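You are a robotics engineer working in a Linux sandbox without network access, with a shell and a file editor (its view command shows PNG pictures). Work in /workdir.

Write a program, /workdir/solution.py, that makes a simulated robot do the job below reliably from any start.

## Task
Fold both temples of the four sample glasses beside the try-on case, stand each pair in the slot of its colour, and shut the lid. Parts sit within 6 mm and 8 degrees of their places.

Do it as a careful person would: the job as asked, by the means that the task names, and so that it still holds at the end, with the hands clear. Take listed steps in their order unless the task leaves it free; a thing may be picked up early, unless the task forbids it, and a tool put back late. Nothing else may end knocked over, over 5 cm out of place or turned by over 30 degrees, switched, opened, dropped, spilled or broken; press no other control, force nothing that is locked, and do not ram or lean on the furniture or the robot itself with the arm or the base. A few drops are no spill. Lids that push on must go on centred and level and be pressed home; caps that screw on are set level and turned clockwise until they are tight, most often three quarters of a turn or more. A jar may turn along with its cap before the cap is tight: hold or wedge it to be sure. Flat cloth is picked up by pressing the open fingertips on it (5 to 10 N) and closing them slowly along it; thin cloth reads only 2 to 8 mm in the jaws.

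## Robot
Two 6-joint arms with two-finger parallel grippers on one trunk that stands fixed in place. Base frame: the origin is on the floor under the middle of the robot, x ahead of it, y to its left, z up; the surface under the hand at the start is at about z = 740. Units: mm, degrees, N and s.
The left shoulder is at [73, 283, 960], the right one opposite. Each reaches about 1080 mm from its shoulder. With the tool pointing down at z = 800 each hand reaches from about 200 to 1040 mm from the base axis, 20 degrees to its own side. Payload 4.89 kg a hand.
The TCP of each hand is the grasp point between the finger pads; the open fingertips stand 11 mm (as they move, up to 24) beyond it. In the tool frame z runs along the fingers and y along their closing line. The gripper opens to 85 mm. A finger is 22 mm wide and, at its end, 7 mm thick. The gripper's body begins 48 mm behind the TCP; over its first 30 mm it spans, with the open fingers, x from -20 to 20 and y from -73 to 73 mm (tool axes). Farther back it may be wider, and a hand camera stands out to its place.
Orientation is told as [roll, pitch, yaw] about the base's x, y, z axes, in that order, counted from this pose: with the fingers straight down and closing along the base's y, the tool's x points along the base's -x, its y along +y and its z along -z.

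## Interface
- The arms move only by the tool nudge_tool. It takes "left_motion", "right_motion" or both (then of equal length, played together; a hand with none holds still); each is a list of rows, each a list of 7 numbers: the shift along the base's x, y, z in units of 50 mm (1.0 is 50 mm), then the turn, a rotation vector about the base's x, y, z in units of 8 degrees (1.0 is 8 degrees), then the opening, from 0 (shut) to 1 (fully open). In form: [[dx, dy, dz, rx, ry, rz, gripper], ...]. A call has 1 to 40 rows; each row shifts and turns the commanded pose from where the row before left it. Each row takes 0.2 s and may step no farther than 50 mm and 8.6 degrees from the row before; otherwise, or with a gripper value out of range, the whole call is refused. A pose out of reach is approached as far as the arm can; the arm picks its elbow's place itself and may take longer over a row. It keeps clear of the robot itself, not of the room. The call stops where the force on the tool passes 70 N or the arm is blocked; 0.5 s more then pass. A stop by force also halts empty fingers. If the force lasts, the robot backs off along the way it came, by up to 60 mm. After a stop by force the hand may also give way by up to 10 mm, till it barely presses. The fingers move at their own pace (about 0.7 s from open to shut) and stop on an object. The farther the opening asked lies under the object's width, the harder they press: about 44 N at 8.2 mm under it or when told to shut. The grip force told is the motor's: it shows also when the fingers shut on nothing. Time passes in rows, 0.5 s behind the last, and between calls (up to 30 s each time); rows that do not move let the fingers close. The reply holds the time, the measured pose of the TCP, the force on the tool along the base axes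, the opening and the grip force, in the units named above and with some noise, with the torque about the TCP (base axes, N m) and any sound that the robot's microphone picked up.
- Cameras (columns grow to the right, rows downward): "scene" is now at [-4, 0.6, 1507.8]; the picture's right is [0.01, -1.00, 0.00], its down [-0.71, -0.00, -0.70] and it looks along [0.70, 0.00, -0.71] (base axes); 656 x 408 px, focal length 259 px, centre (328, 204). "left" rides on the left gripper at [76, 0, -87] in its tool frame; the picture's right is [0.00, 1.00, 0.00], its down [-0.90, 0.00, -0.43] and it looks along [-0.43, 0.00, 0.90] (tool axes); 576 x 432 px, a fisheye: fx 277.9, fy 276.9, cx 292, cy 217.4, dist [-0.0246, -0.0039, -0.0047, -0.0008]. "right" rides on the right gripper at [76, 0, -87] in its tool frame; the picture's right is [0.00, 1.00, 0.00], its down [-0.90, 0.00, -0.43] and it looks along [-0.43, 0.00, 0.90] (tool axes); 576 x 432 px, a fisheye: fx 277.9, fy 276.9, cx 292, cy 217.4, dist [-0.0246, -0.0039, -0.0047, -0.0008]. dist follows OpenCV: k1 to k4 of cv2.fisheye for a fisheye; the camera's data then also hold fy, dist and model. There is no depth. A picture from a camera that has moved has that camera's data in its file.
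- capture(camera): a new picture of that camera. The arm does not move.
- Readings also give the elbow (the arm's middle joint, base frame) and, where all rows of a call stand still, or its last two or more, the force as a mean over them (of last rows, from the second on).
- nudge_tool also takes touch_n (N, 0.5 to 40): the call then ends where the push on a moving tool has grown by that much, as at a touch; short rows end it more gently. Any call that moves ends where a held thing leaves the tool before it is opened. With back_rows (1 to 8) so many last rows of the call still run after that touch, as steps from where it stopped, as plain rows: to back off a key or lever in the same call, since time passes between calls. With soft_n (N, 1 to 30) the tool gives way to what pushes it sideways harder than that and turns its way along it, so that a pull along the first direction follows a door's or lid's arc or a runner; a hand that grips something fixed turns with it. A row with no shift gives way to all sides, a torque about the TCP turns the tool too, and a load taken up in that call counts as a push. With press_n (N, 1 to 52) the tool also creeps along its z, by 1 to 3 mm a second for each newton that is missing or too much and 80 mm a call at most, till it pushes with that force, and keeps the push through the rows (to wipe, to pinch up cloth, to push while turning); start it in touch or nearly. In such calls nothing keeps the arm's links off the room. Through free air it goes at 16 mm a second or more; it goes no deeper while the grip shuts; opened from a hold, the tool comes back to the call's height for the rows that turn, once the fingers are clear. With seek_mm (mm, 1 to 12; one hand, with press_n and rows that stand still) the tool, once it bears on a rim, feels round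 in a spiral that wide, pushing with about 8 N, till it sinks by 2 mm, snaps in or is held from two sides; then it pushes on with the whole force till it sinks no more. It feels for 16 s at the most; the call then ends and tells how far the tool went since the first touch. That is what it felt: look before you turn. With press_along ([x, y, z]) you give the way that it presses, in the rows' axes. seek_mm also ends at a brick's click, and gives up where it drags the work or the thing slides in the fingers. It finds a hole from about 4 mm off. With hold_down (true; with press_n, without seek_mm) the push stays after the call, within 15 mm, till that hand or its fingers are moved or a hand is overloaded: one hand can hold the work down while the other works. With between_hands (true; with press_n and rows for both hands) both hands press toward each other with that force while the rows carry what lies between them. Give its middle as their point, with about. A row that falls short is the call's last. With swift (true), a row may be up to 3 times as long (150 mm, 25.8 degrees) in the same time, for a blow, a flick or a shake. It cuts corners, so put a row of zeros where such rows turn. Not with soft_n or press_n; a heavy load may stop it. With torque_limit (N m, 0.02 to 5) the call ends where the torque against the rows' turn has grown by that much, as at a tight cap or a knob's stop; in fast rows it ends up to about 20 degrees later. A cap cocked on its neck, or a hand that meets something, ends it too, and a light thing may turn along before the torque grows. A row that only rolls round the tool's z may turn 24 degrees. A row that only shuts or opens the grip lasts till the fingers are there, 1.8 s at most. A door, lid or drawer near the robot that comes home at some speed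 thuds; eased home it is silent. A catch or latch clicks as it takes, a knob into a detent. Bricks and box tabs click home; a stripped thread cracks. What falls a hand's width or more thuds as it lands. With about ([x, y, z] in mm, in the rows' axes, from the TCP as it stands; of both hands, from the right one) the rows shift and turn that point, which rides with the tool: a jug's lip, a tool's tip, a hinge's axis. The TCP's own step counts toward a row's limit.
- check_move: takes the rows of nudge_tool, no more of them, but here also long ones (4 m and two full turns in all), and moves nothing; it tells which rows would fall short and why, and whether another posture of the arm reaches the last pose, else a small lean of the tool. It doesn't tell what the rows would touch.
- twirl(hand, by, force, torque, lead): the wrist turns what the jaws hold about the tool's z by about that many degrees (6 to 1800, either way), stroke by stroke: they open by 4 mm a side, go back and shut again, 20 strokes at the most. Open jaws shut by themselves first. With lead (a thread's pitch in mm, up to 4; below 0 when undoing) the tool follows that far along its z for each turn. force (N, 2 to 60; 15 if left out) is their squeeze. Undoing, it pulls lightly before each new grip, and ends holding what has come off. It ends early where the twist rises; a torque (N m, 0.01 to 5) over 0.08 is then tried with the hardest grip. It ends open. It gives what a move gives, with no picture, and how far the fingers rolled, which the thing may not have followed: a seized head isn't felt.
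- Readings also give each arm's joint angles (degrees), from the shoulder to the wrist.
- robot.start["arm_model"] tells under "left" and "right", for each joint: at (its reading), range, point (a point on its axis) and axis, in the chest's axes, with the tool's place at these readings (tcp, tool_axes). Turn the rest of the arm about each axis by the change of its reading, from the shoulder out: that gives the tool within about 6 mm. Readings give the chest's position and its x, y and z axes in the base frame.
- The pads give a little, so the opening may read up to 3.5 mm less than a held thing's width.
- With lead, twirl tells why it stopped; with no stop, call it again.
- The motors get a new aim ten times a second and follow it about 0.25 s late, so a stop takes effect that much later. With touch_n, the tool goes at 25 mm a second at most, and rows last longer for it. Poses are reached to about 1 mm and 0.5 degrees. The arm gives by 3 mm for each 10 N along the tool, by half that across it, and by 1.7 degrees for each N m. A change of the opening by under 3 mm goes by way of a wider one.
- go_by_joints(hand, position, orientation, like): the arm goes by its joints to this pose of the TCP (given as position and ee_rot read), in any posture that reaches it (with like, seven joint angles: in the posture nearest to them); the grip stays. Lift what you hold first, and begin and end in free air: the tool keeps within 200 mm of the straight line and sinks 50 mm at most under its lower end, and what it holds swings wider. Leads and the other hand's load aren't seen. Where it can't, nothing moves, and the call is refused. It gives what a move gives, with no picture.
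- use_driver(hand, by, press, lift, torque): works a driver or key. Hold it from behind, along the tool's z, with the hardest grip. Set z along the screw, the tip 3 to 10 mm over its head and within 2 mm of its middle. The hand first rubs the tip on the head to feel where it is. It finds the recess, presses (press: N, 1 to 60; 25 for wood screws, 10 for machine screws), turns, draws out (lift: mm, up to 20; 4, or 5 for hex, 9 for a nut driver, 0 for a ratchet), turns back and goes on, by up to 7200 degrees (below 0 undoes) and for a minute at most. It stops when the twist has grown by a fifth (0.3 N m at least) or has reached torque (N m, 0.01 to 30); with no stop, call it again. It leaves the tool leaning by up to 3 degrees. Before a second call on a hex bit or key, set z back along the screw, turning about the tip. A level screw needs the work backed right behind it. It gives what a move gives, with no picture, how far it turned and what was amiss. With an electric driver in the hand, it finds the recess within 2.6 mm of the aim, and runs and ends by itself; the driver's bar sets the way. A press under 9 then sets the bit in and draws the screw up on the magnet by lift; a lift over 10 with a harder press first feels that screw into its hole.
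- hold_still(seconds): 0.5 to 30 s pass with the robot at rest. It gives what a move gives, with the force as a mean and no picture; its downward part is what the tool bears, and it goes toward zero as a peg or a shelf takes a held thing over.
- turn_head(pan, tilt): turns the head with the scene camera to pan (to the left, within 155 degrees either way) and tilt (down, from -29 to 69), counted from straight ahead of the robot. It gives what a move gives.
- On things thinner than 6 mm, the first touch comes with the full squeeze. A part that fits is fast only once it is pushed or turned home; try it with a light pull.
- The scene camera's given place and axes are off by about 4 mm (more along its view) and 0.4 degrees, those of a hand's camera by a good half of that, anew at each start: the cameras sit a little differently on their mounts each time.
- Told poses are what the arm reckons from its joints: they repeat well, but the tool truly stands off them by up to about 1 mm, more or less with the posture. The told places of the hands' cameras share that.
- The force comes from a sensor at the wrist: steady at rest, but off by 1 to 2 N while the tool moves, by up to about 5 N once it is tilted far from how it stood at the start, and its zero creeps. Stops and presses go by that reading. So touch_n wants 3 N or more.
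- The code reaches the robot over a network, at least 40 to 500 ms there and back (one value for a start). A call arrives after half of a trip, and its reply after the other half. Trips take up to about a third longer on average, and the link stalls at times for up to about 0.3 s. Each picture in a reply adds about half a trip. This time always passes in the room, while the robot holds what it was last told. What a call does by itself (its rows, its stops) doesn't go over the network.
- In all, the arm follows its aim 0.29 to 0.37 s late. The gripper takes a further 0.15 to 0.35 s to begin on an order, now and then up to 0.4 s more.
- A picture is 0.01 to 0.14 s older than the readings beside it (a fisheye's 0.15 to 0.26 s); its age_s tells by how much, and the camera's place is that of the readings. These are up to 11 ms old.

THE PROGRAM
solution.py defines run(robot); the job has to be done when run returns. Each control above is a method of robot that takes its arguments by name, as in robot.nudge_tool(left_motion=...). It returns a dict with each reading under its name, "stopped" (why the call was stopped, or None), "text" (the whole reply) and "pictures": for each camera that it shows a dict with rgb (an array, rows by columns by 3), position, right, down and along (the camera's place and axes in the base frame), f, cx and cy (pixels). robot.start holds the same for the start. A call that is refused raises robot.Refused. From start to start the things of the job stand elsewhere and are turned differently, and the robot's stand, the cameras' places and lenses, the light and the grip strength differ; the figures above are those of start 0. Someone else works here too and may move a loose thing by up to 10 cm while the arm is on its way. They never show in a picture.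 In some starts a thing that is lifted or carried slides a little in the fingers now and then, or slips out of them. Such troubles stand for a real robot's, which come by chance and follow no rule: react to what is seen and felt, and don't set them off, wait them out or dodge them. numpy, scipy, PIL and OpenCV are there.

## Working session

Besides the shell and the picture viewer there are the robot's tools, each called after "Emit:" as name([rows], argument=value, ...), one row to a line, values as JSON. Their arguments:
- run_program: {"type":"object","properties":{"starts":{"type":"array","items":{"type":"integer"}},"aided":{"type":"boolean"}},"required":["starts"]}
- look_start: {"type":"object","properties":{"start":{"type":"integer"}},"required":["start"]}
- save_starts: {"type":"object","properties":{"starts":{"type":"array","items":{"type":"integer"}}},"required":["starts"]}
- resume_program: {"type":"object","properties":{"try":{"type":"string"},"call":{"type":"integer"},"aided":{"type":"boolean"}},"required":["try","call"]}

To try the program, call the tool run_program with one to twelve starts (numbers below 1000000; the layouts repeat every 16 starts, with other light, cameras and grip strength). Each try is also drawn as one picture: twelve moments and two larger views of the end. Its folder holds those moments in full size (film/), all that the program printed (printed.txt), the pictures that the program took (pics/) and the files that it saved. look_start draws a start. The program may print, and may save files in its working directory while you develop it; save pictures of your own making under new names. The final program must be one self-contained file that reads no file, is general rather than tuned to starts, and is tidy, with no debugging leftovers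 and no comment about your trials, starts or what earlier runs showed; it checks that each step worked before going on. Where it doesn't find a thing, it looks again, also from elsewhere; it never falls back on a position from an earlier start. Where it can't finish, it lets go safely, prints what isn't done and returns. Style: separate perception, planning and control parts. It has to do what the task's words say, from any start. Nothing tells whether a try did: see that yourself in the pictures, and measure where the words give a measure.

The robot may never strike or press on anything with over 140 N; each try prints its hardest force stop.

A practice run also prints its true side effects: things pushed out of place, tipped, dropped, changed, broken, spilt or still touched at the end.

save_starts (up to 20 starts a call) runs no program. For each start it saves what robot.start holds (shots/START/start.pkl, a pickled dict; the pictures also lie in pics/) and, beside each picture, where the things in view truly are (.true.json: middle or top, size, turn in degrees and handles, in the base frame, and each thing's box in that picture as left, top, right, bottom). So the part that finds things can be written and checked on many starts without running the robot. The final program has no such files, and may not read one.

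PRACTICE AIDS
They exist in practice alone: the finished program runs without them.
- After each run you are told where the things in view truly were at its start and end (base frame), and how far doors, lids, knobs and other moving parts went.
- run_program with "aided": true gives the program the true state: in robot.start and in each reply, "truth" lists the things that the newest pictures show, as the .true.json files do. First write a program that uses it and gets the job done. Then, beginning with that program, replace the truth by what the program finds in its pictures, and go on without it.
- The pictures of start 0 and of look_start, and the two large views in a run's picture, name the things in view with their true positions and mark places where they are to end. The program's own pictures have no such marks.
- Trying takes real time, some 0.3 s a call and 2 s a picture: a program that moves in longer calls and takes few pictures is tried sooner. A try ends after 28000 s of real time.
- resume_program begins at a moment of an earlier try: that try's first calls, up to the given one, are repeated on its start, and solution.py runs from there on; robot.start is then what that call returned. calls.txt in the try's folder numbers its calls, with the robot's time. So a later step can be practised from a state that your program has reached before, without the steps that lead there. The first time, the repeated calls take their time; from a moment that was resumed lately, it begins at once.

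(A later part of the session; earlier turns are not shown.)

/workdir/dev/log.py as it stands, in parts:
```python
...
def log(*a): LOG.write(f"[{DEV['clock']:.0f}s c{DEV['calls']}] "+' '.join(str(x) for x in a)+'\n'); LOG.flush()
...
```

Emit:
run_program(starts=[2,3,5,6,9,10,11,12], aided=true)

```text
start 2: the program ran to its end; ended at 485 s after 201 calls; force stops 0; side effects: none; picture: runs/013_start2/film.png
truly, at the start (base frame, mm): try-on case middle [763.0, -143.0, 753.0], turned -109.0 degrees; sample glasses middle [829.0, -340.0, 758.0], turned -177.0 degrees; sample glasses middle [655.0, 5.0, 758.0], turned -1.0 degrees; sample glasses middle [649.0, -337.0, 758.0], turned 171.0 degrees; sample glasses middle [799.0, 90.0, 758.0], turned -20.0 degrees; edging block middle [613.0, -550.0, 756.0], turned -90.0 degrees; edging block middle [658.0, -550.0, 756.0], turned -90.0 degrees; edging block middle [703.0, -550.0, 756.0], turned -90.0 degrees; job ticket middle [745.0, -562.0, 773.0], turned -90.0 degrees; teal left temple middle [707.0, -419.0, 747.0], turned to 0.0 degrees (shut 0.0, open 89.0); teal right temple middle [569.0, -397.0, 747.0], turned to 0.0 degrees (shut 0.0, open 89.0); tinted blank middle [628.0, -627.0, 764.0], turned -55.0 degrees; red right temple middle [763.0, -416.0, 747.0], turned to 0.0 degrees (shut 0.0, open 89.0); tinted blank middle [713.0, -627.0, 764.0], turned -115.0 degrees; blank board middle [723.0, -593.0, 750.0], turned -90.0 degrees; job ticket middle [815.0, -562.0, 773.0], turned -90.0 degrees
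truly, at the end (base frame, mm): try-on case middle [763.0, -143.0, 753.0], turned -109.0 degrees; sample glasses middle [788.0, -72.0, 763.0], turned 161.0 degrees; sample glasses middle [767.0, -126.0, 763.0], turned -20.0 degrees; sample glasses middle [755.0, -162.0, 763.0], turned 160.0 degrees; sample glasses middle [738.0, -217.0, 763.0], turned -20.0 degrees; try-on case lid middle [762.0, -143.0, 787.0], turned to -0.0 degrees (shut 0.0, open 112.0); yellow left temple middle [770.0, -111.0, 752.0], turned to 85.2 degrees (shut 0.0, open 89.0); teal right temple middle [748.0, -175.0, 752.0], turned to 85.2 degrees (shut 0.0, open 89.0); yellow right temple middle [773.0, -117.0, 752.0], turned to 89.0 degrees (shut 0.0, open 89.0); teal left temple middle [754.0, -172.0, 752.0], turned to 89.0 degrees (shut 0.0, open 89.0); red right temple middle [781.0, -86.0, 752.0], turned to 85.2 degrees (shut 0.0, open 89.0); purple left temple middle [741.0, -203.0, 752.0], turned to 85.2 degrees (shut 0.0, open 89.0); red left temple middle [786.0, -83.0, 752.0], turned to 89.0 degrees (shut 0.0, open 89.0); thumb nut middle [627.0, 335.0, 747.0], turned -90.0 degrees; marker arm middle [649.0, 505.0, 750.0], turned -90.0 degrees; telescope bridge middle [664.0, 415.0, 753.0], turned -90.0 degrees
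truly, parts that move: teal left temple turns from 0 (shut) to 89 (open) degrees: 0 at the start, 0 to 89 on the way, 89 at the end; teal right temple turns from 0 (shut) to 89 (open) degrees: 0 at the start, 0 to 85.2 on the way, 85.2 at the end; red right temple turns from 0 (shut) to 89 (open) degrees: 0 at the start, 0 to 85.2 on the way, 85.2 at the end; purple right temple turns from 0 (shut) to 89 (open) degrees: 0 at the start, 0 to 89 on the way, 89 at the end; yellow right temple turns from 0 (shut) to 89 (open) degrees: -0 at the start, -0 to 89 on the way, 89 at the end; purple left temple turns from 0 (shut) to 89 (open) degrees: 0 at the start, 0 to 85.2 on the way, 85.2 at the end; yellow left temple turns from 0 (shut) to 89 (open) degrees: -0 at the start, -0 to 85.2 on the way, 85.2 at the end; try-on case lid turns from 0 (shut) to 112 (open) degrees: 112 at the start, -0 to 112 on the way, -0 at the end

start 3: the program ran to its end; ended at 349 s after 144 calls; force stops 0; side effects: none; picture: runs/013_start3/film.png
truly, at the start (base frame, mm): try-on case middle [819.0, -22.0, 753.0], turned -110.0 degrees; sample glasses middle [892.0, -204.0, 758.0], turned 174.0 degrees; sample glasses middle [699.0, 168.0, 758.0], turned 22.0 degrees; sample glasses middle [718.0, -281.0, 758.0], turned 147.0 degrees; sample glasses middle [918.0, 167.0, 758.0], turned -5.0 degrees; teal right temple middle [620.0, -303.0, 747.0], turned to 0.0 degrees (shut 0.0, open 89.0); teal left temple middle [738.0, -379.0, 747.0], turned to 0.0 degrees (shut 0.0, open 89.0); edging block middle [663.0, -500.0, 756.0], turned -90.0 degrees; edging block middle [708.0, -500.0, 756.0], turned -90.0 degrees; red right temple middle [815.0, -268.0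, 747.0], turned to 0.0 degrees (shut 0.0, open 89.0); edging block middle [753.0, -500.0, 756.0], turned -90.0 degrees; yellow left temple middle [607.0, 208.0, 747.0], turned to 0.0 degrees (shut 0.0, open 89.0); job ticket middle [795.0, -512.0, 773.0], turned -90.0 degrees; tinted blank middle [678.0, -577.0, 764.0], turned -55.0 degrees; blank board middle [773.0, -543.0, 750.0], turned -90.0 degrees; tinted blank middle [763.0, -577.0, 764.0], turned -115.0 degrees
truly, at the end (base frame, mm): try-on case middle [819.0, -22.0, 753.0], turned -110.0 degrees; sample glasses middle [844.0, 48.0, 763.0], turned 160.0 degrees; sample glasses middle [830.0, 5.0, 763.0], turned 161.0 degrees; sample glasses middle [809.0, -49.0, 763.0], turned -21.0 degrees; sample glasses middle [918.0, 167.0, 758.0], turned -5.0 degrees; red right temple middle [837.0, 35.0, 752.0], turned to 85.1 degrees (shut 0.0, open 89.0); red left temple middle [842.0, 38.0, 752.0], turned to 89.0 degrees (shut 0.0, open 89.0); yellow left temple middle [828.0, -6.0, 752.0], turned to 89.0 degrees (shut 0.0, open 89.0); yellow right temple middle [822.0, -9.0, 752.0], turned to 85.2 degrees (shut 0.0, open 89.0); teal left temple middle [812.0, -34.0, 752.0], turned to 85.2 degrees (shut 0.0, open 89.0); teal right temple middle [814.0, -40.0, 752.0], turned to 89.0 degrees (shut 0.0, open 89.0); try-on case lid middle [953.0, -71.0, 842.0], turned to 112.0 degrees (shut 0.0, open 112.0); purple left temple middle [854.0, 244.0, 747.0], turned to 0.0 degrees (shut 0.0, open 89.0); purple right temple middle [993.0, 233.0, 747.0], turned to 0.0 degrees (shut 0.0, open 89.0); eye shade middle [847.0, 400.0, 747.0], turned -90.0 degrees; thumb nut middle [677.0, 385.0, 747.0], turned -90.0 degrees
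truly, parts that move: teal right temple turns from 0 (shut) to 89 (open) degrees: 0 at the start, 0 to 89 on the way, 89 at the end; teal left temple turns from 0 (shut) to 89 (open) degrees: 0 at the start, 0 to 85.2 on the way, 85.2 at the end; red right temple turns from 0 (shut) to 89 (open) degrees: 0 at the start, 0 to 85.2 on the way, 85.1 at the end; yellow left temple turns from 0 (shut) to 89 (open) degrees: 0 at the start, 0 to 89 on the way, 89 at the end; purple left temple turns from 0 (shut) to 89 (open) degrees: 0 at the start, 0 to 0 on the way, 0 at the end; yellow right temple turns from 0 (shut) to 89 (open) degrees: 0 at the start, 0 to 85.2 on the way, 85.2 at the end; purple right temple turns from 0 (shut) to 89 (open) degrees: 0 at the start, 0 to 0 on the way, 0 at the end; try-on case lid turns from 0 (shut) to 112 (open) degrees: 112 at the start, 112 to 112 on the way, 112 at the end
.py", line 1499, in run
    try: _run(Spy(robot))
         ~~~~^^^^^^^^^^^^
  File "solution.py", line 1411, in run
    Job(robot).run()
    ~~~~~~~~~~~~~~^^
  File "solution.py", line 1172, in run
    self.survey()
    ~~~~~~~~~~~^^
  File "solution.py", line 1199, in survey
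    self.travel(hand, survey_poses(self.world.case, hand)[far], FULL_OPENING)
    ~~~~~~~~~~~^^^^^^^^^^^^^^^^^^^^^^^^^^^^^^^^^^^^^^^^^^^^^^^^^^^^^^^^^^^^^^
  File "solution.py", line 1252, in travel
    raise Trouble(f"there is no clear way for the {hand} hand")
<run_path>.Trouble: there is no clear way for the left hand

start 5: the program ran to its end; ended at 547 s after 201 calls; force stops 0; side effects: none; picture: runs/013_start5/film.png
truly, at the start (base frame, mm): try-on case middle [669.0, -33.0, 753.0], turned -43.0 degrees; sample glasses middle [741.0, -225.0, 758.0], turned 175.0 degrees; sample glasses middle [551.0, 172.0, 758.0], turned 5.0 degrees; sample glasses middle [552.0, -210.0, 758.0], turned 178.0 degrees; sample glasses middle [773.0, 178.0, 758.0], turned 3.0 degrees; teal left temple middle [619.0, -284.0, 747.0], turned to 0.0 degrees (shut 0.0, open 89.0); red right temple middle [665.0, -290.0, 747.0], turned to 0.0 degrees (shut 0.0, open 89.0); try-on case lid middle [766.0, 71.0, 842.0], turned to 112.0 degrees (shut 0.0, open 112.0); yellow left temple middle [475.0, 237.0, 747.0], turned to -0.0 degrees (shut 0.0, open 89.0); yellow right temple middle [615.0, 249.0, 747.0], turned to -0.0 degrees (shut 0.0, open 89.0); teal right temple middle [479.0, -279.0, 747.0], turned to 0.0 degrees (shut 0.0, open 89.0); purple left temple middle [700.0, 246.0, 747.0], turned to 0.0 degrees (shut 0.0, open 89.0); job ticket middle [645.0, -462.0, 773.0], turned -90.0 degrees; edging block middle [603.0, -450.0, 756.0], turned -90.0 degrees; red left temple middle [805.0, -302.0, 747.0], turned to 0.0 degrees (shut 0.0, open 89.0); edging block middle [558.0, -450.0, 756.0], turned -90.0 degrees
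truly, at the end (base frame, mm): try-on case middle [669.0, -33.0, 753.0], turned -43.0 degrees; sample glasses middle [613.0, 20.0, 763.0], turned -133.0 degrees; sample glasses middle [648.0, -14.0, 763.0], turned -133.0 degrees; sample glasses middle [690.0, -54.0, 763.0], turned 45.0 degrees; sample glasses middle [720.0, -79.0, 763.0], turned -134.0 degrees; try-on case lid middle [668.0, -34.0, 787.0], turned to -0.0 degrees (shut 0.0, open 112.0); yellow right temple middle [657.0, -26.0, 752.0], turned to 85.2 degrees (shut 0.0, open 89.0); teal left temple middle [678.0, -45.0, 752.0], turned to 85.2 degrees (shut 0.0, open 89.0); yellow left temple middle [657.0, -20.0, 752.0], turned to 89.0 degrees (shut 0.0, open 89.0); teal right temple middle [684.0, -45.0, 752.0], turned to 89.0 degrees (shut 0.0, open 89.0); red right temple middle [622.0, 8.0, 752.0], turned to 85.2 degrees (shut 0.0, open 89.0); red left temple middle [622.0, 14.0, 752.0], turned to 89.0 degrees (shut 0.0, open 89.0); purple left temple middle [729.0, -85.0, 752.0], turned to 89.0 degrees (shut 0.0, open 89.0); purple right temple middle [729.0, -91.0, 752.0], turned to 85.2 degrees (shut 0.0, open 89.0); thumb nut middle [527.0, 435.0, 747.0], turned -90.0 degrees; telescope bridge middle [564.0, 515.0, 753.0], turned -90.0 degrees
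truly, parts that move: teal left temple turns from 0 (shut) to 89 (open) degrees: 0 at the start, 0 to 85.2 on the way, 85.2 at the end; red right temple turns from 0 (shut) to 89 (open) degrees: 0 at the start, 0 to 85.2 on the way, 85.2 at the end; try-on case lid turns from 0 (shut) to 112 (open) degrees: 112 at the start, -0 to 112 on the way, -0 at the end; yellow left temple turns from 0 (shut) to 89 (open) degrees: -0 at the start, -0 to 89 on the way, 89 at the end; yellow right temple turns from 0 (shut) to 89 (open) degrees: -0 at the start, -0 to 85.2 on the way, 85.2 at the end; teal right temple turns from 0 (shut) to 89 (open) degrees: 0 at the start, 0 to 89 on the way, 89 at the end; purple left temple turns from 0 (shut) to 89 (open) degrees: 0 at the start, 0 to 89 on the way, 89 at the end; red left temple turns from 0 (shut) to 89 (open) degrees: 0 at the start, 0 to 89 on the way, 89 at the end

start 6: the program ran to its end; ended at 644 s after 259 calls; force stops 0; side effects: none; picture: runs/013_start6/film.png
truly, at the start (base frame, mm): try-on case middle [689.0, 33.0, 753.0], turned -107.0 degrees; sample glasses middle [829.0, -121.0, 758.0], turned 174.0 degrees; sample glasses middle [609.0, 194.0, 758.0], turned -7.0 degrees; sample glasses middle [620.0, -158.0, 758.0], turned 163.0 degrees; sample glasses middle [898.0, 134.0, 758.0], turned 34.0 degrees; teal right temple middle [532.0, -207.0, 747.0], turned to 0.0 degrees (shut 0.0, open 89.0); yellow right temple middle [687.0, 256.0, 747.0], turned to 0.0 degrees (shut 0.0, open 89.0); teal left temple middle [666.0, -247.0, 747.0], turned to 0.0 degrees (shut 0.0, open 89.0); yellow left temple middle [548.0, 274.0, 747.0], turned to 0.0 degrees (shut 0.0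, open 89.0); eye shade middle [747.0, 450.0, 747.0], turned -90.0 degrees; thumb nut middle [577.0, 435.0, 747.0], turned -90.0 degrees; purple left temple middle [800.0, 154.0, 747.0], turned to 0.0 degrees (shut 0.0, open 89.0); telescope bridge middle [614.0, 515.0, 753.0], turned -90.0 degrees; red right temple middle [752.0, -185.0, 747.0], turned to 0.0 degrees (shut 0.0, open 89.0); eyepiece middle [752.0, 525.0, 756.0], turned -90.0 degrees; edging block middle [563.0, -450.0, 756.0], turned -90.0 degrees
truly, at the end (base frame, mm): try-on case middle [689.0, 33.0, 753.0], turned -107.0 degrees; sample glasses middle [708.0, 98.0, 763.0], turned -17.0 degrees; sample glasses middle [693.0, 51.0, 763.0], turned -18.0 degrees; sample glasses middle [679.0, 7.0, 763.0], turned -17.0 degrees; sample glasses middle [667.0, -31.0, 763.0], turned 163.0 degrees; try-on case lid middle [687.0, 33.0, 787.0], turned to -0.0 degrees (shut 0.0, open 112.0); teal left temple middle [681.0, 22.0, 752.0], turned to 85.2 degrees (shut 0.0, open 89.0); teal right temple middle [684.0, 16.0, 752.0], turned to 89.0 degrees (shut 0.0, open 89.0); yellow left temple middle [695.0, 66.0, 752.0], turned to 85.2 degrees (shut 0.0, open 89.0); yellow right temple middle [698.0, 60.0, 752.0], turned to 89.0 degrees (shut 0.0, open 89.0); purple left temple middle [666.0, -42.0, 752.0], turned to 89.0 degrees (shut 0.0, open 89.0); purple right temple middle [661.0, -45.0, 752.0], turned to 85.2 degrees (shut 0.0, open 89.0); red right temple middle [713.0, 107.0, 752.0], turned to 89.0 degrees (shut 0.0, open 89.0); red left temple middle [710.0, 112.0, 752.0], turned to 85.2 degrees (shut 0.0, open 89.0); thumb nut middle [577.0, 435.0, 747.0], turned -90.0 degrees; telescope bridge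 middle [614.0, 515.0, 753.0], turned -90.0 degrees
truly, parts that move: teal right temple turns from 0 (shut) to 89 (open) degrees: 0 at the start, 0 to 89 on the way, 89 at the end; yellow right temple turns from 0 (shut) to 89 (open) degrees: 0 at the start, 0 to 89 on the way, 89 at the end; teal left temple turns from 0 (shut) to 89 (open) degrees: 0 at the start, 0 to 85.2 on the way, 85.2 at the end; yellow left temple turns from 0 (shut) to 89 (open) degrees: 0 at the start, 0 to 85.2 on the way, 85.2 at the end; purple left temple turns from 0 (shut) to 89 (open) degrees: 0 at the start, 0 to 89 on the way, 89 at the end; red right temple turns from 0 (shut) to 89 (open) degrees: 0 at the start, 0 to 89 on the way, 89 at the end; purple right temple turns from 0 (shut) to 89 (open) degrees: 0 at the start, 0 to 85.2 on the way, 85.2 at the end; try-on case lid turns from 0 (shut) to 112 (open) degrees: 112 at the start, -0 to 112 on the way, -0 at the end
Trying again: the red pair isn't in the fingers.

start 9: the program ran to its end; ended at 472 s after 201 calls; force stops 0; side effects: none; picture: runs/013_start9/film.png
truly, at the start (base frame, mm): try-on case middle [788.0, -79.0, 753.0], turned -97.0 degrees; sample glasses middle [905.0, -314.0, 758.0], turned -156.0 degrees; sample glasses middle [682.0, 143.0, 758.0], turned 27.0 degrees; sample glasses middle [706.0, -277.0, 758.0], turned 179.0 degrees; sample glasses middle [864.0, 122.0, 758.0], turned -18.0 degrees; yellow left temple middle [587.0, 175.0, 747.0], turned to -0.0 degrees (shut 0.0, open 89.0); thumb nut middle [627.0, 335.0, 747.0], turned -90.0 degrees; yellow right temple middle [711.0, 239.0, 747.0], turned to -0.0 degrees (shut 0.0, open 89.0); telescope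 bridge middle [664.0, 415.0, 753.0], turned -90.0 degrees; purple left temple middle [819.0, 211.0, 747.0], turned to 0.0 degrees (shut 0.0, open 89.0); teal right temple middle [635.0, -347.0, 747.0], turned to -0.0 degrees (shut 0.0, open 89.0); eye shade middle [797.0, 350.0, 747.0], turned -90.0 degrees; marker arm middle [649.0, 505.0, 750.0], turned -90.0 degrees; eyepiece middle [802.0, 425.0, 756.0], turned -90.0 degrees; teal left temple middle [775.0, -350.0, 747.0], turned to -0.0 degrees (shut 0.0, open 89.0); edging block middle [613.0, -550.0, 756.0], turned -90.0 degrees
truly, at the end (base frame, mm): try-on case middle [788.0, -79.0, 753.0], turned -97.0 degrees; sample glasses middle [795.0, -4.0, 763.0], turned 173.0 degrees; sample glasses middle [792.0, -51.0, 763.0], turned 173.0 degrees; sample glasses middle [784.0, -99.0, 763.0], turned 173.0 degrees; sample glasses middle [778.0, -154.0, 763.0], turned -7.0 degrees; try-on case lid middle [786.0, -79.0, 787.0], turned to -0.0 degrees (shut 0.0, open 112.0); yellow right temple middle [788.0, -66.0, 752.0], turned to 84.5 degrees (shut 0.0, open 89.0); yellow left temple middle [793.0, -62.0, 752.0], turned to 89.0 degrees (shut 0.0, open 89.0); teal right temple middle [780.0, -113.0, 752.0], turned to 85.2 degrees (shut 0.0, open 89.0); teal left temple middle [785.0, -109.0, 752.0], turned to 89.0 degrees (shut 0.0, open 89.0); red right temple middle [790.0, -19.0, 752.0], turned to 85.2 degrees (shut 0.0, open 89.0); purple left temple middle [778.0, -139.0, 752.0], turned to 85.2 degrees (shut 0.0, open 89.0); red left temple middle [795.0, -15.0, 752.0], turned to 89.0 degrees (shut 0.0, open 89.0); thumb nut middle [627.0, 335.0, 747.0], turned -90.0 degrees; marker arm middle [649.0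, 505.0, 750.0], turned -90.0 degrees; telescope bridge middle [664.0, 415.0, 753.0], turned -90.0 degrees
truly, parts that move: yellow left temple turns from 0 (shut) to 89 (open) degrees: -0 at the start, -0 to 89 on the way, 89 at the end; yellow right temple turns from 0 (shut) to 89 (open) degrees: -0 at the start, -0 to 85.2 on the way, 84.5 at the end; purple left temple turns from 0 (shut) to 89 (open) degrees: 0 at the start, 0 to 85.2 on the way, 85.2 at the end; teal right temple turns from 0 (shut) to 89 (open) degrees: -0 at the start, -0 to 85.2 on the way, 85.2 at the end; teal left temple turns from 0 (shut) to 89 (open) degrees: -0 at the start, -0 to 89 on the way, 89 at the end; purple right temple turns from 0 (shut) to 89 (open) degrees: 0 at the start, 0 to 89 on the way, 89 at the end; try-on case lid turns from 0 (shut) to 112 (open) degrees: 112 at the start, -0 to 112 on the way, -0 at the end; red right temple turns from 0 (shut) to 89 (open) degrees: 0 at the start, 0 to 85.2 on the way, 85.2 at the end

start 10: the program ran to its end; ended at 474 s after 200 calls; force stops 0; side effects: none; picture: runs/013_start10/film.png
truly, at the start (base frame, mm): try-on case middle [734.0, -53.0, 753.0], turned -83.0 degrees; sample glasses middle [786.0, -254.0, 758.0], turned 170.0 degrees; sample glasses middle [636.0, 173.0, 758.0], turned 10.0 degrees; sample glasses middle [598.0, -256.0, 758.0], turned -168.0 degrees; sample glasses middle [819.0, 130.0, 758.0], turned 1.0 degrees; teal right temple middle [544.0, -340.0, 747.0], turned to 0.0 degrees (shut 0.0, open 89.0); teal left temple middle [681.0, -311.0, 747.0], turned to 0.0 degrees (shut 0.0, open 89.0); yellow left temple middle [554.0, 231.0, 747.0], turned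 to 0.0 degrees (shut 0.0, open 89.0); red right temple middle [705.0, -312.0, 747.0], turned to 0.0 degrees (shut 0.0, open 89.0); edging block middle [563.0, -500.0, 756.0], turned -90.0 degrees; edging block middle [608.0, -500.0, 756.0], turned -90.0 degrees; edging block middle [653.0, -500.0, 756.0], turned -90.0 degrees; job ticket middle [695.0, -512.0, 773.0], turned -90.0 degrees; yellow right temple middle [692.0, 256.0, 747.0], turned to 0.0 degrees (shut 0.0, open 89.0); thumb nut middle [577.0, 385.0, 747.0], turned -90.0 degrees; tinted blank middle [578.0, -577.0, 764.0], turned -55.0 degrees
truly, at the end (base frame, mm): try-on case middle [734.0, -53.0, 753.0], turned -83.0 degrees; sample glasses middle [725.0, 22.0, 763.0], turned -172.0 degrees; sample glasses middle [732.0, -35.0, 763.0], turned 5.0 degrees; sample glasses middle [737.0, -73.0, 763.0], turned -171.0 degrees; sample glasses middle [745.0, -129.0, 763.0], turned 6.0 degrees; try-on case lid middle [733.0, -53.0, 787.0], turned to -0.0 degrees (shut 0.0, open 112.0); yellow left temple middle [728.0, -20.0, 752.0], turned to 85.2 degrees (shut 0.0, open 89.0); yellow right temple middle [733.0, -24.0, 752.0], turned to 89.0 degrees (shut 0.0, open 89.0); teal right temple middle [737.0, -88.0, 752.0], turned to 85.2 degrees (shut 0.0, open 89.0); teal left temple middle [741.0, -83.0, 752.0], turned to 89.0 degrees (shut 0.0, open 89.0); red right temple middle [725.0, 7.0, 752.0], turned to 85.2 degrees (shut 0.0, open 89.0); purple left temple middle [741.0, -114.0, 752.0], turned to 85.2 degrees (shut 0.0, open 89.0); red left temple middle [728.0, 12.0, 752.0], turned to 89.0 degrees (shut 0.0, open 89.0); purple right temple middle [745.0, -118.0, 752.0], turned to 89.0 degrees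 (shut 0.0, open 89.0); thumb nut middle [577.0, 385.0, 747.0], turned -90.0 degrees; telescope bridge middle [614.0, 465.0, 753.0], turned -90.0 degrees
truly, parts that move: teal right temple turns from 0 (shut) to 89 (open) degrees: 0 at the start, 0 to 85.2 on the way, 85.2 at the end; teal left temple turns from 0 (shut) to 89 (open) degrees: 0 at the start, 0 to 89 on the way, 89 at the end; yellow left temple turns from 0 (shut) to 89 (open) degrees: 0 at the start, 0 to 85.2 on the way, 85.2 at the end; red right temple turns from 0 (shut) to 89 (open) degrees: 0 at the start, 0 to 85.2 on the way, 85.2 at the end; yellow right temple turns from 0 (shut) to 89 (open) degrees: 0 at the start, 0 to 89 on the way, 89 at the end; try-on case lid turns from 0 (shut) to 112 (open) degrees: 112 at the start, -0 to 112 on the way, -0 at the end; purple right temple turns from 0 (shut) to 89 (open) degrees: -0 at the start, -0 to 89 on the way, 89 at the end; purple left temple turns from 0 (shut) to 89 (open) degrees: -0 at the start, -0 to 85.2 on the way, 85.2 at the end

start 11: the program ran to its end; ended at 493 s after 202 calls; force stops 0; side effects: none; picture: runs/013_start11/film.png
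truly, at the start (base frame, mm): try-on case middle [781.0, 41.0, 753.0], turned -98.0 degrees; sample glasses middle [828.0, -149.0, 758.0], turned -140.0 degrees; sample glasses middle [660.0, 244.0, 758.0], turned 24.0 degrees; sample glasses middle [675.0, -137.0, 758.0], turned 153.0 degrees; sample glasses middle [845.0, 265.0, 758.0], turned -17.0 degrees; yellow right temple middle [695.0, 337.0, 747.0], turned to 0.0 degrees (shut 0.0, open 89.0); thumb nut middle [627.0, 485.0, 747.0], turned -90.0 degrees; purple left temple middle [799.0, 354.0, 747.0], turned to 0.0 degrees (shut 0.0, open 89.0); eye shade middle [797.0, 500.0, 747.0], turned -90.0 degrees; telescope bridge middle [664.0, 565.0, 753.0], turned -90.0 degrees; yellow left temple middle [567.0, 280.0, 747.0], turned to 0.0 degrees (shut 0.0, open 89.0); eyepiece middle [802.0, 575.0, 756.0], turned -90.0 degrees; teal right temple middle [580.0, -169.0, 747.0], turned to 0.0 degrees (shut 0.0, open 89.0); teal left temple middle [706.0, -232.0, 747.0], turned to 0.0 degrees (shut 0.0, open 89.0); marker arm middle [649.0, 655.0, 750.0], turned -90.0 degrees; edging block middle [613.0, -400.0, 756.0], turned -90.0 degrees
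truly, at the end (base frame, mm): try-on case middle [781.0, 41.0, 753.0], turned -98.0 degrees; try-on case lid middle [780.0, 41.0, 787.0], turned to -0.0 degrees (shut 0.0, open 112.0); edging block middle [613.0, -400.0, 756.0], turned -90.0 degrees; tinted blank middle [628.0, -477.0, 764.0], turned -55.0 degrees; edging block middle [658.0, -400.0, 756.0], turned -90.0 degrees; edging block middle [703.0, -400.0, 756.0], turned -90.0 degrees; tinted blank middle [713.0, -477.0, 764.0], turned -115.0 degrees; job ticket middle [745.0, -412.0, 773.0], turned -90.0 degrees; blank board middle [723.0, -443.0, 750.0], turned -90.0 degrees; tinted blank middle [798.0, -477.0, 764.0], turned -30.0 degrees; job ticket middle [815.0, -412.0, 773.0], turned -90.0 degrees
truly, parts that move: yellow right temple turns from 0 (shut) to 89 (open) degrees: 0 at the start, 0 to 85.2 on the way, 85.2 at the end; purple left temple turns from 0 (shut) to 89 (open) degrees: 0 at the start, 0 to 85.2 on the way, 85.2 at the end; yellow left temple turns from 0 (shut) to 89 (open) degrees: 0 at the start, 0 to 89 on the way, 89 at the end; teal right temple turns from 0 (shut) to 89 (open) degrees: 0 at the start, 0 to 89 on the way, 89 at the end; teal left temple turns from 0 (shut) to 89 (open) degrees: 0 at the start, 0 to 85.2 on the way, 85.2 at the end; purple right temple turns from 0 (shut) to 89 (open) degrees: 0 at the start, 0 to 89 on the way, 89 at the end; try-on case lid turns from 0 (shut) to 112 (open) degrees: 112 at the start, -0 to 112 on the way, -0 at the end; red right temple turns from 0 (shut) to 89 (open) degrees: 0 at the start, 0 to 85.2 on the way, 85.2 at the end

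start 12: the program ran to its end; ended at 560 s after 201 calls; force stops 0; side effects: none; picture: runs/013_start12/film.png
truly, at the start (base frame, mm): try-on case middle [787.0, 13.0, 753.0], turned -105.0 degrees; sample glasses middle [849.0, -184.0, 758.0], turned -164.0 degrees; sample glasses middle [642.0, 205.0, 758.0], turned 14.0 degrees; sample glasses middle [654.0, -145.0, 758.0], turned 178.0 degrees; sample glasses middle [891.0, 182.0, 758.0], turned 3.0 degrees; yellow left temple middle [557.0, 257.0, 747.0], turned to 0.0 degrees (shut 0.0, open 89.0); teal right temple middle [581.0, -213.0, 747.0], turned to 0.0 degrees (shut 0.0, open 89.0); yellow right temple middle [692.0, 292.0, 747.0], turned to 0.0 degrees (shut 0.0, open 89.0); teal left temple middle [721.0, -219.0, 747.0], turned to 0.0 degrees (shut 0.0, open 89.0); edging block middle [613.0, -400.0, 756.0], turned -90.0 degrees; edging block middle [658.0, -400.0, 756.0], turned -90.0 degrees; edging block middle [703.0, -400.0, 756.0], turned -90.0 degrees; job ticket middle [745.0, -412.0, 773.0], turned -90.0 degrees; purple left temple middle [817.0, 249.0, 747.0], turned to 0.0 degrees (shut 0.0, open 89.0); red right temple middle [801.0, -271.0, 747.0], turned to 0.0 degrees (shut 0.0, open 89.0); tinted blank middle [628.0, -477.0, 764.0], turned -55.0 degrees
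truly, at the end (base frame, mm): try-on case middle [787.0, 13.0, 753.0], turned -105.0 degrees; sample glasses middle [806.0, 85.0, 763.0], turned 165.0 degrees; sample glasses middle [792.0, 39.0, 763.0], turned 166.0 degrees; sample glasses middle [781.0, -14.0, 763.0], turned -15.0 degrees; sample glasses middle [767.0, -61.0, 763.0], turned -15.0 degrees; try-on case lid middle [786.0, 14.0, 787.0], turned to -0.0 degrees (shut 0.0, open 112.0); yellow right temple middle [787.0, 26.0, 752.0], turned to 85.2 degrees (shut 0.0, open 89.0); teal left temple middle [782.0, 1.0, 752.0], turned to 85.2 degrees (shut 0.0, open 89.0); yellow left temple middle [792.0, 29.0, 752.0], turned to 89.0 degrees (shut 0.0, open 89.0); teal right temple middle [785.0, -4.0, 752.0], turned to 89.0 degrees (shut 0.0, open 89.0); red right temple middle [800.0, 71.0, 752.0], turned to 85.2 degrees (shut 0.0, open 89.0); purple left temple middle [768.0, -46.0, 752.0], turned to 85.2 degrees (shut 0.0, open 89.0); red left temple middle [805.0, 74.0, 752.0], turned to 89.0 degrees (shut 0.0, open 89.0); purple right temple middle [772.0, -51.0, 752.0], turned to 89.0 degrees (shut 0.0, open 89.0); thumb nut middle [627.0, 485.0, 747.0], turned -90.0 degrees; telescope bridge middle [664.0, 565.0, 753.0], turned -90.0 degrees
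truly, parts that move: yellow left temple turns from 0 (shut) to 89 (open) degrees: 0 at the start, 0 to 89 on the way, 89 at the end; teal right temple turns from 0 (shut) to 89 (open) degrees: 0 at the start, 0 to 89 on the way, 89 at the end; yellow right temple turns from 0 (shut) to 89 (open) degrees: 0 at the start, 0 to 85.2 on the way, 85.2 at the end; teal left temple turns from 0 (shut) to 89 (open) degrees: 0 at the start, 0 to 85.2 on the way, 85.2 at the end; purple left temple turns from 0 (shut) to 89 (open) degrees: 0 at the start, 0 to 85.2 on the way, 85.2 at the end; red right temple turns from 0 (shut) to 89 (open) degrees: 0 at the start, 0 to 85.2 on the way, 85.2 at the end; purple right temple turns from 0 (shut) to 89 (open) degrees: 0 at the start, 0 to 89 on the way, 89 at the end; try-on case lid turns from 0 (shut) to 112 (open) degrees: 112 at the start, -0 to 112 on the way, -0 at the end
```

```bash
cd /workdir && cat > dev/sum.sh <<'E'
#!/bin/bash
# one compact summary per run
for d in /workdir/runs/$1_start*; do echo "== $(basename $d): $(grep -h STORED $d/log.txt | sed -E "s/.*STORED //; s/, 4.7, -?0.0, -?0.0,/,/; s/[]()'[]//g" | tr '\n' ';')"; grep -h -E 'PRINT|MOVED|OPENING|END|Error|thud|Trouble' $d/log.txt | cut -c1-${2:-170}; done
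E
chmod +x dev/sum.sh; dev/sum.sh 013; grep -h -B6 -A6 "isn't in the fingers" runs/013_start6/log.txt | cut -c1-200; tail -25 runs/013_start3/log.txt | head -9 | cut -c1-200
```

```text
== 013_start10: teal, 0.5, -20.2, -178.4;yellow, 0.2, 18.1, -1.4;red, 0.2, 75.5, -178.4;purple, 1.7, -76.8, -0.6;
[473s c200] END {'teal', 'yellow', 'purple', 'red'} True cpu 42
== 013_start11: yellow, -2.8, 26.9, -179.8;teal, -1.1, -28.4, -0.1;red, -1.2, 73.5, -179.3;purple, -1.2, -77.9, -0.1;
[493s c202] END {'teal', 'purple', 'yellow', 'red'} True cpu 42
== 013_start12: yellow, -1.9, 26.4, -178.8;teal, 1.2, -27.6, 0.3;red, -0.3, 74.5, 179.8;purple, -0.2, -76.7, 0.2;
[560s c201] END {'purple', 'teal', 'red', 'yellow'} True cpu 44
== 013_start2: teal, -1.4, -20.6, 179.3;yellow, -1.8, 17.4, -1.2;purple, 0.5, -78.1, -1.6;red, 0.5, 75.3, -179.7;
[165s c69]    OPENING left 7.7 -> 7.1 38.9 [590.1, -299.8, 803.7] yaw -105.2 lean 0.4 folds [-0.5, -0.0] rows 2 left
[485s c201] END {'teal', 'yellow', 'red', 'purple'} True cpu 41
== 013_start3: yellow, 1.1, 29.1, -179.1;teal, -0.2, -28.8, -0.9;red, -0.4, 74.3, -179.7;
[167s c67] MOVED red [892.0, -204.0, 739.7] 174 -> [766.0, -218.0, 760.7] 174 lean 0
[187s c75] MOVED red [766.0, -218.0, 760.7] 174 -> [892.0, -204.0, 739.7] 174 lean 0
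    self.travel(hand, survey_poses(self.world.case, hand)[far], FULL_OPENING)
    raise Trouble(f"there is no clear way for the {hand} hand")
<run_path>.Trouble: there is no clear way for the left hand
[349s c144] END {'yellow', 'teal', 'red'} False cpu 35
== 013_start5: teal, -1.0, -29.7, -2.0;yellow, -0.4, 28.3, -179.9;red, 0.6, 77.1, -179.9;purple, 1.1, -68.7, 179.5;
[547s c201] END {'yellow', 'purple', 'red', 'teal'} True cpu 52
== 013_start6: yellow, -1.4, 18.4, -1.2;teal, -2.0, -27.8, 0.1;red, -0.8, 67.7, 0.1;purple, -2.3, -67.6, -179.5;
[340s c134]    OPENING right 7.7 -> 0.0 22.2 [593.7, -120.9, 740.6] yaw 178.6 lean 0.4 folds [2.5, 0.9] rows 4 right
[340s c134] PRINT Trying again: the red pair isn't in the fingers.
[349s c139] MOVED red [593.0, -123.0, 739.7] 179 -> [598.0, -120.0, 739.7] 175 lean 0
[644s c259] END {'teal', 'purple', 'red', 'yellow'} True cpu 96
== 013_start9: yellow, 0.6, 28.3, -179.9;teal, -1.5, -20.3, 179.3;purple, -0.8, -75.7, 0.1;red, -2.2, 75.3, 179.7;
[472s c201] END {'red', 'teal', 'yellow', 'purple'} True cpu 44
[300s c117]    . right [662.0, -161.3, 766.5] F [0.3, -0.1, 0.8] o 3.3 TOUCH row 4 ( 
[300s c117] release [589.9, -124.7, 740.4] yaw 179.8 lean 0.3 folds [-0.1, -0.5]
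[315s c125] case [686.2, 32.7] -16.9 | true d [2.6, 1.1] dyaw -0.1
[315s c125] plan_storing red right grip [-41.4, -1.2, 49.3] st [665.0, -175.0, 764.0] yaw 90 push 230 cost 472 1.5s
[332s c130] locate red [593.6, -121.7, 740.4] yaw 178.9 lean 0.3 folds [2.5, 0.9] [95.4, 100.0] | true [0.6, 1.3, -0.7, -0.3, 0.1, 0.2] (2.4, 0.2) 0.2s
[340s c134]    OPENING right 7.7 -> 0.0 22.2 [593.7, -120.9, 740.6] yaw 178.6 lean 0.4 folds [2.5, 0.9] rows 4 right
[340s c134] PRINT Trying again: the red pair isn't in the fingers.
[340s c134] release [594.1, -121.4, 764.3] yaw 179.0 lean 0.6 folds [2.5, 0.9]
[349s c139] MOVED red [593.0, -123.0, 739.7] 179 -> [598.0, -120.0, 739.7] 175 lean 0
[356s c142] case [686.4, 32.4] -16.9 | true d [2.3, 1.3] dyaw -0.1
[356s c142] locate red [595.1, -119.8, 740.0] yaw 174.8 lean 0.0 folds [2.4, 1.0] [96.5, 188.2] | true [-2.9, -0.1, -0.3, 0.0, -0.0, 0.1] (2.4, 1.0) 4.1s
[356s c142] plan_storing red right grip [-41.4, -1.2, 49.3] st [665.0, -175.0, 764.0] yaw 90 push 230 cost 467 1.3s
[378s c147] locate red [598.3, -118.8, 740.0] yaw 174.6 lean 0.0 folds [2.4, 1.2] [94.3, 99.1] | true [0.1, 1.2, -0.3, 0.0, -0.0, 0.2] (2.4, 1.0) 0.2s
[296s c123] held [689.4, -270.2, 764.0] yaw -29.8 lean 0.3 folds [89.3, -0.5] | true [-0.4, -0.2, -0.3, -0.4, -0.6, -0.2] (89.0, 0.0)
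[312s c127]    . left [702.9, -236.7, 777.4] F [1.6, -1.0, -0.9] o 0.0 TOUCH row 13  
[316s c131] held [690.3, -270.6, 763.6] yaw -30.1 lean 0.3 folds [89.3, 84.8] | true [-0.4, 0.0, 0.1, -0.9, -0.3, 0.0] (89.0, 85.2)
[338s c137] case [818.9, -22.8] -19.7 | true d [-0.2, 0.8] dyaw -0.3
[338s c138] held [845.6, 52.6, 786.1] yaw 160.2 lean 0.7 folds [88.3, 83.8] | true [0.5, 0.4, 2.6, -0.4, -0.6, -0.3] (89.0, 85.2)
[345s c141] release [844.4, 48.4, 741.7] yaw 160.6 lean 0.4 folds [88.3, 83.8]
[349s c144] STORED [('red', [-0.4, 74.3, 4.7, -0.0, -0.0, -179.7])]
[349s c144] Traceback (most recent call last):
  File "solution.py", line 1499, in run
```

View /workdir/runs/013_start3/film.png

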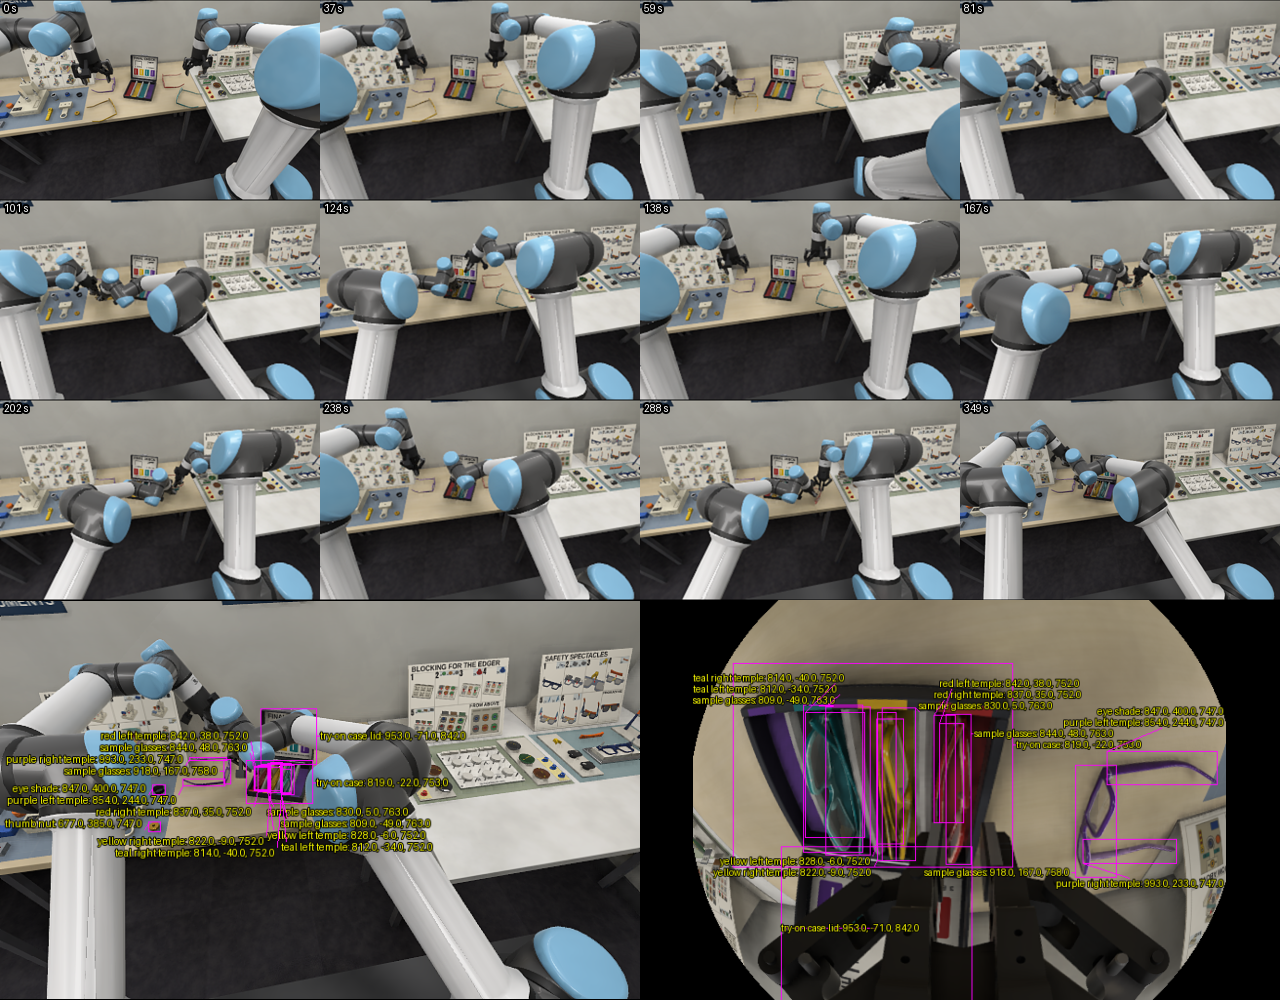

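```bash
cd /workdir && sed -n '/c6[0-9]\]/p;/c7[0-9]\]/p;/c8[0-9]\]/p;/c9[0-9]\]/p' runs/013_start2/log.txt | cut -c1-190; echo; grep -h -B4 STORED runs/013_start10/log.txt runs/013_start5/log.txt | grep -v '^--' | cut -c1-170 | head -44
```

```text
[143s c60] locate yellow [652.8, 3.7, 740.0] yaw -1.3 lean 0.0 folds [0.1, 0.7] [88.9, 98.2] | true [2.2, 1.3, -0.3, 0.0, -0.0, 0.5] (-0.0, -0.0) 0.1s
[152s c64] picked, opening 7.7
[163s c68] held [590.1, -299.8, 803.7] yaw -105.2 lean 0.4 folds [-0.5, -0.0] | true [0.7, 1.2, 0.0, 0.2, 0.4, 0.5] (0.0, 0.0)
[165s c69]    OPENING left 7.7 -> 7.1 38.9 [590.1, -299.8, 803.7] yaw -105.2 lean 0.4 folds [-0.5, -0.0] rows 2 left
[182s c76] held [590.2, -302.3, 801.0] yaw -104.6 lean 0.9 folds [-0.3, 89.1] | true [-1.6, 0.5, 2.7, -1.1, 0.6, -0.1] (0.0, 89.0)
[202s c84] held [589.8, -299.7, 804.5] yaw -105.2 lean 0.1 folds [85.0, 89.3] | true [-1.0, 0.4, 2.2, -1.8, 0.2, 0.0] (85.2, 89.0)
[217s c89] case [761.3, -144.7] -19.2 | true d [1.0, 2.2] dyaw 0.2
[217s c90] held [766.0, -127.2, 788.9] yaw -18.7 lean 0.2 folds [83.2, 78.9] | true [-0.3, -0.2, 2.8, -1.5, 0.5, -0.4] (85.1, 89.0)
[224s c93]    . left [726.6, -112.4, 795.2] F [0.1, -1.0, 1.4] o 7.1 TOUCH row 11  
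[224s c93] release [767.7, -126.5, 743.4] yaw -19.3 lean 0.2 folds [83.2, 78.9]
[228s c96] STORED [('yellow', [-1.8, 17.4, 4.7, 0.0, 0.0, -1.2])]

[112s c42] case [734.3, -54.2] 7.2 | true d [-0.1, 1.2] dyaw -0.2
[112s c43] held [735.4, -72.1, 789.6] yaw -173.0 lean 0.3 folds [90.1, 84.7] | true [-0.6, -1.8, -0.9, -2.5, -0.5, 0.7] (89.0, 85.1)
[118s c46]    . left [696.0, -77.6, 794.8] F [0.5, -0.4, 1.0] o 7.6 TOUCH row 11  
[118s c46] release [737.4, -73.9, 745.6] yaw -173.0 lean 0.3 folds [90.1, 84.7]
[122s c49] STORED [('teal', [0.5, -20.2, 4.7, -0.0, -0.0, -178.4])]
[219s c89] case [734.3, -53.8] 7.2 | true d [-0.2, 0.8] dyaw -0.2
[219s c90] held [730.4, -36.8, 788.0] yaw 7.3 lean 0.3 folds [83.6, 80.5] | true [0.5, -0.9, -0.3, -2.0, 0.1, -0.4] (85.1, 89.0)
[225s c93]    . left [690.8, -40.7, 794.9] F [0.3, -0.6, 1.7] o 7.6 TOUCH row 10  
[225s c93] release [731.9, -34.3, 745.7] yaw 7.0 lean 0.3 folds [83.6, 80.5]
[229s c96] STORED [('yellow', [0.2, 18.1, 4.7, 0.0, 0.0, -1.4])]
[327s c136] case [734.3, -54.5] 7.1 | true d [-0.1, 1.5] dyaw -0.1
[327s c137] held [722.5, 23.9, 789.8] yaw -173.0 lean 0.1 folds [90.8, 85.0] | true [0.8, -0.6, -1.1, -1.4, -0.9, 0.4] (89.0, 85.1)
[334s c140]    . left [683.9, 17.5, 795.2] F [0.3, -0.3, 1.2] o 7.6 TOUCH row 11  
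[334s c140] release [725.3, 21.4, 746.0] yaw -172.8 lean 0.2 folds [90.8, 85.0]
[337s c143] STORED [('red', [0.2, 75.5, 4.7, -0.0, -0.0, -178.4])]
[430s c183] case [734.2, -52.6] 7.2 | true d [-0.2, -0.4] dyaw -0.2
[430s c184] held [743.4, -132.3, 789.7] yaw 7.2 lean 0.2 folds [84.3, 90.4] | true [0.4, -1.9, 0.0, -3.3, 0.6, -0.7] (84.2, 88.9)
[437s c187]    . right [702.5, -134.7, 795.0] F [1.1, 0.2, 0.5] o 7.6 TOUCH row 11  
[437s c187] release [743.6, -128.4, 745.8] yaw 7.2 lean 0.2 folds [84.3, 90.4]
[441s c190] STORED [('purple', [1.7, -76.8, 4.7, 0.0, 0.0, -0.6])]
[127s c42] case [668.0, -32.4] 46.8 | true d [0.3, -1.1] dyaw 0.2
[127s c43] held [690.2, -53.5, 789.8] yaw 47.0 lean 0.1 folds [84.8, 90.4] | true [0.2, -1.4, -0.1, -1.6, 0.1, -0.5] (85.1, 89.0)
[135s c46]    . right [661.5, -83.3, 794.7] F [-0.5, 1.1, 2.7] o 7.4 TOUCH row 10  
[135s c46] release [689.3, -52.4, 745.5] yaw 46.5 lean 0.2 folds [84.8, 90.4]
[139s c49] STORED [('teal', [-1.0, -29.7, 4.7, 0.0, 0.0, -2.0])]
[246s c89] case [668.9, -33.4] 46.7 | true d [0.4, 0.2] dyaw 0.3
[246s c90] held [645.4, -11.5, 789.8] yaw -133.4 lean 0.2 folds [90.3, 84.4] | true [0.7, -0.6, -1.1, -1.9, -0.2, -0.7] (89.0, 85.1)
[254s c93]    . left [618.6, -42.9, 795.4] F [0.0, 0.0, 0.7] o 7.4 TOUCH row 10  
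[254s c93] release [648.1, -13.6, 746.2] yaw -133.4 lean 0.3 folds [90.3, 84.4]
[258s c96] STORED [('yellow', [-0.4, 28.3, 4.7, -0.0, -0.0, -179.9])]
[366s c136] case [668.1, -33.3] 46.9 | true d [0.8, -0.5] dyaw 0.1
[366s c137] held [610.5, 19.1, 789.6] yaw -133.5 lean 0.0 folds [88.6, 83.5] | true [-0.1, 0.3, 0.1, -0.4, -0.4, 0.0] (89.0, 85.2)
[374s c140]    . right [583.0, -9.7, 794.8] F [-0.9, 1.1, 2.2] o 7.4 TOUCH row 10  
[374s c140] release [612.2, 19.8, 745.6] yaw -133.0 lean 0.1 folds [88.6, 83.5]
[378s c143] STORED [('red', [0.6, 77.1, 4.7, -0.0, -0.0, -179.9])]
[498s c184] case [668.4, -33.0] 46.7 | true d [0.5, -0.4] dyaw 0.3
[498s c185] held [716.7, -76.3, 789.0] yaw -133.3 lean 0.1 folds [90.9, 84.6] | true [-1.8, 0.1, 2.7, -0.1, 0.0, -0.5] (89.0, 85.2)
[506s c188]    . left [689.9, -108.1, 794.5] F [0.5, 0.3, 0.5] o 7.4 TOUCH row 11  
[506s c188] release [718.2, -80.0, 743.0] yaw -133.3 lean 0.1 folds [90.9, 84.6]
[510s c191] STORED [('purple', [1.1, -68.7, 4.7, 0.0, 0.0, 179.5])]
```

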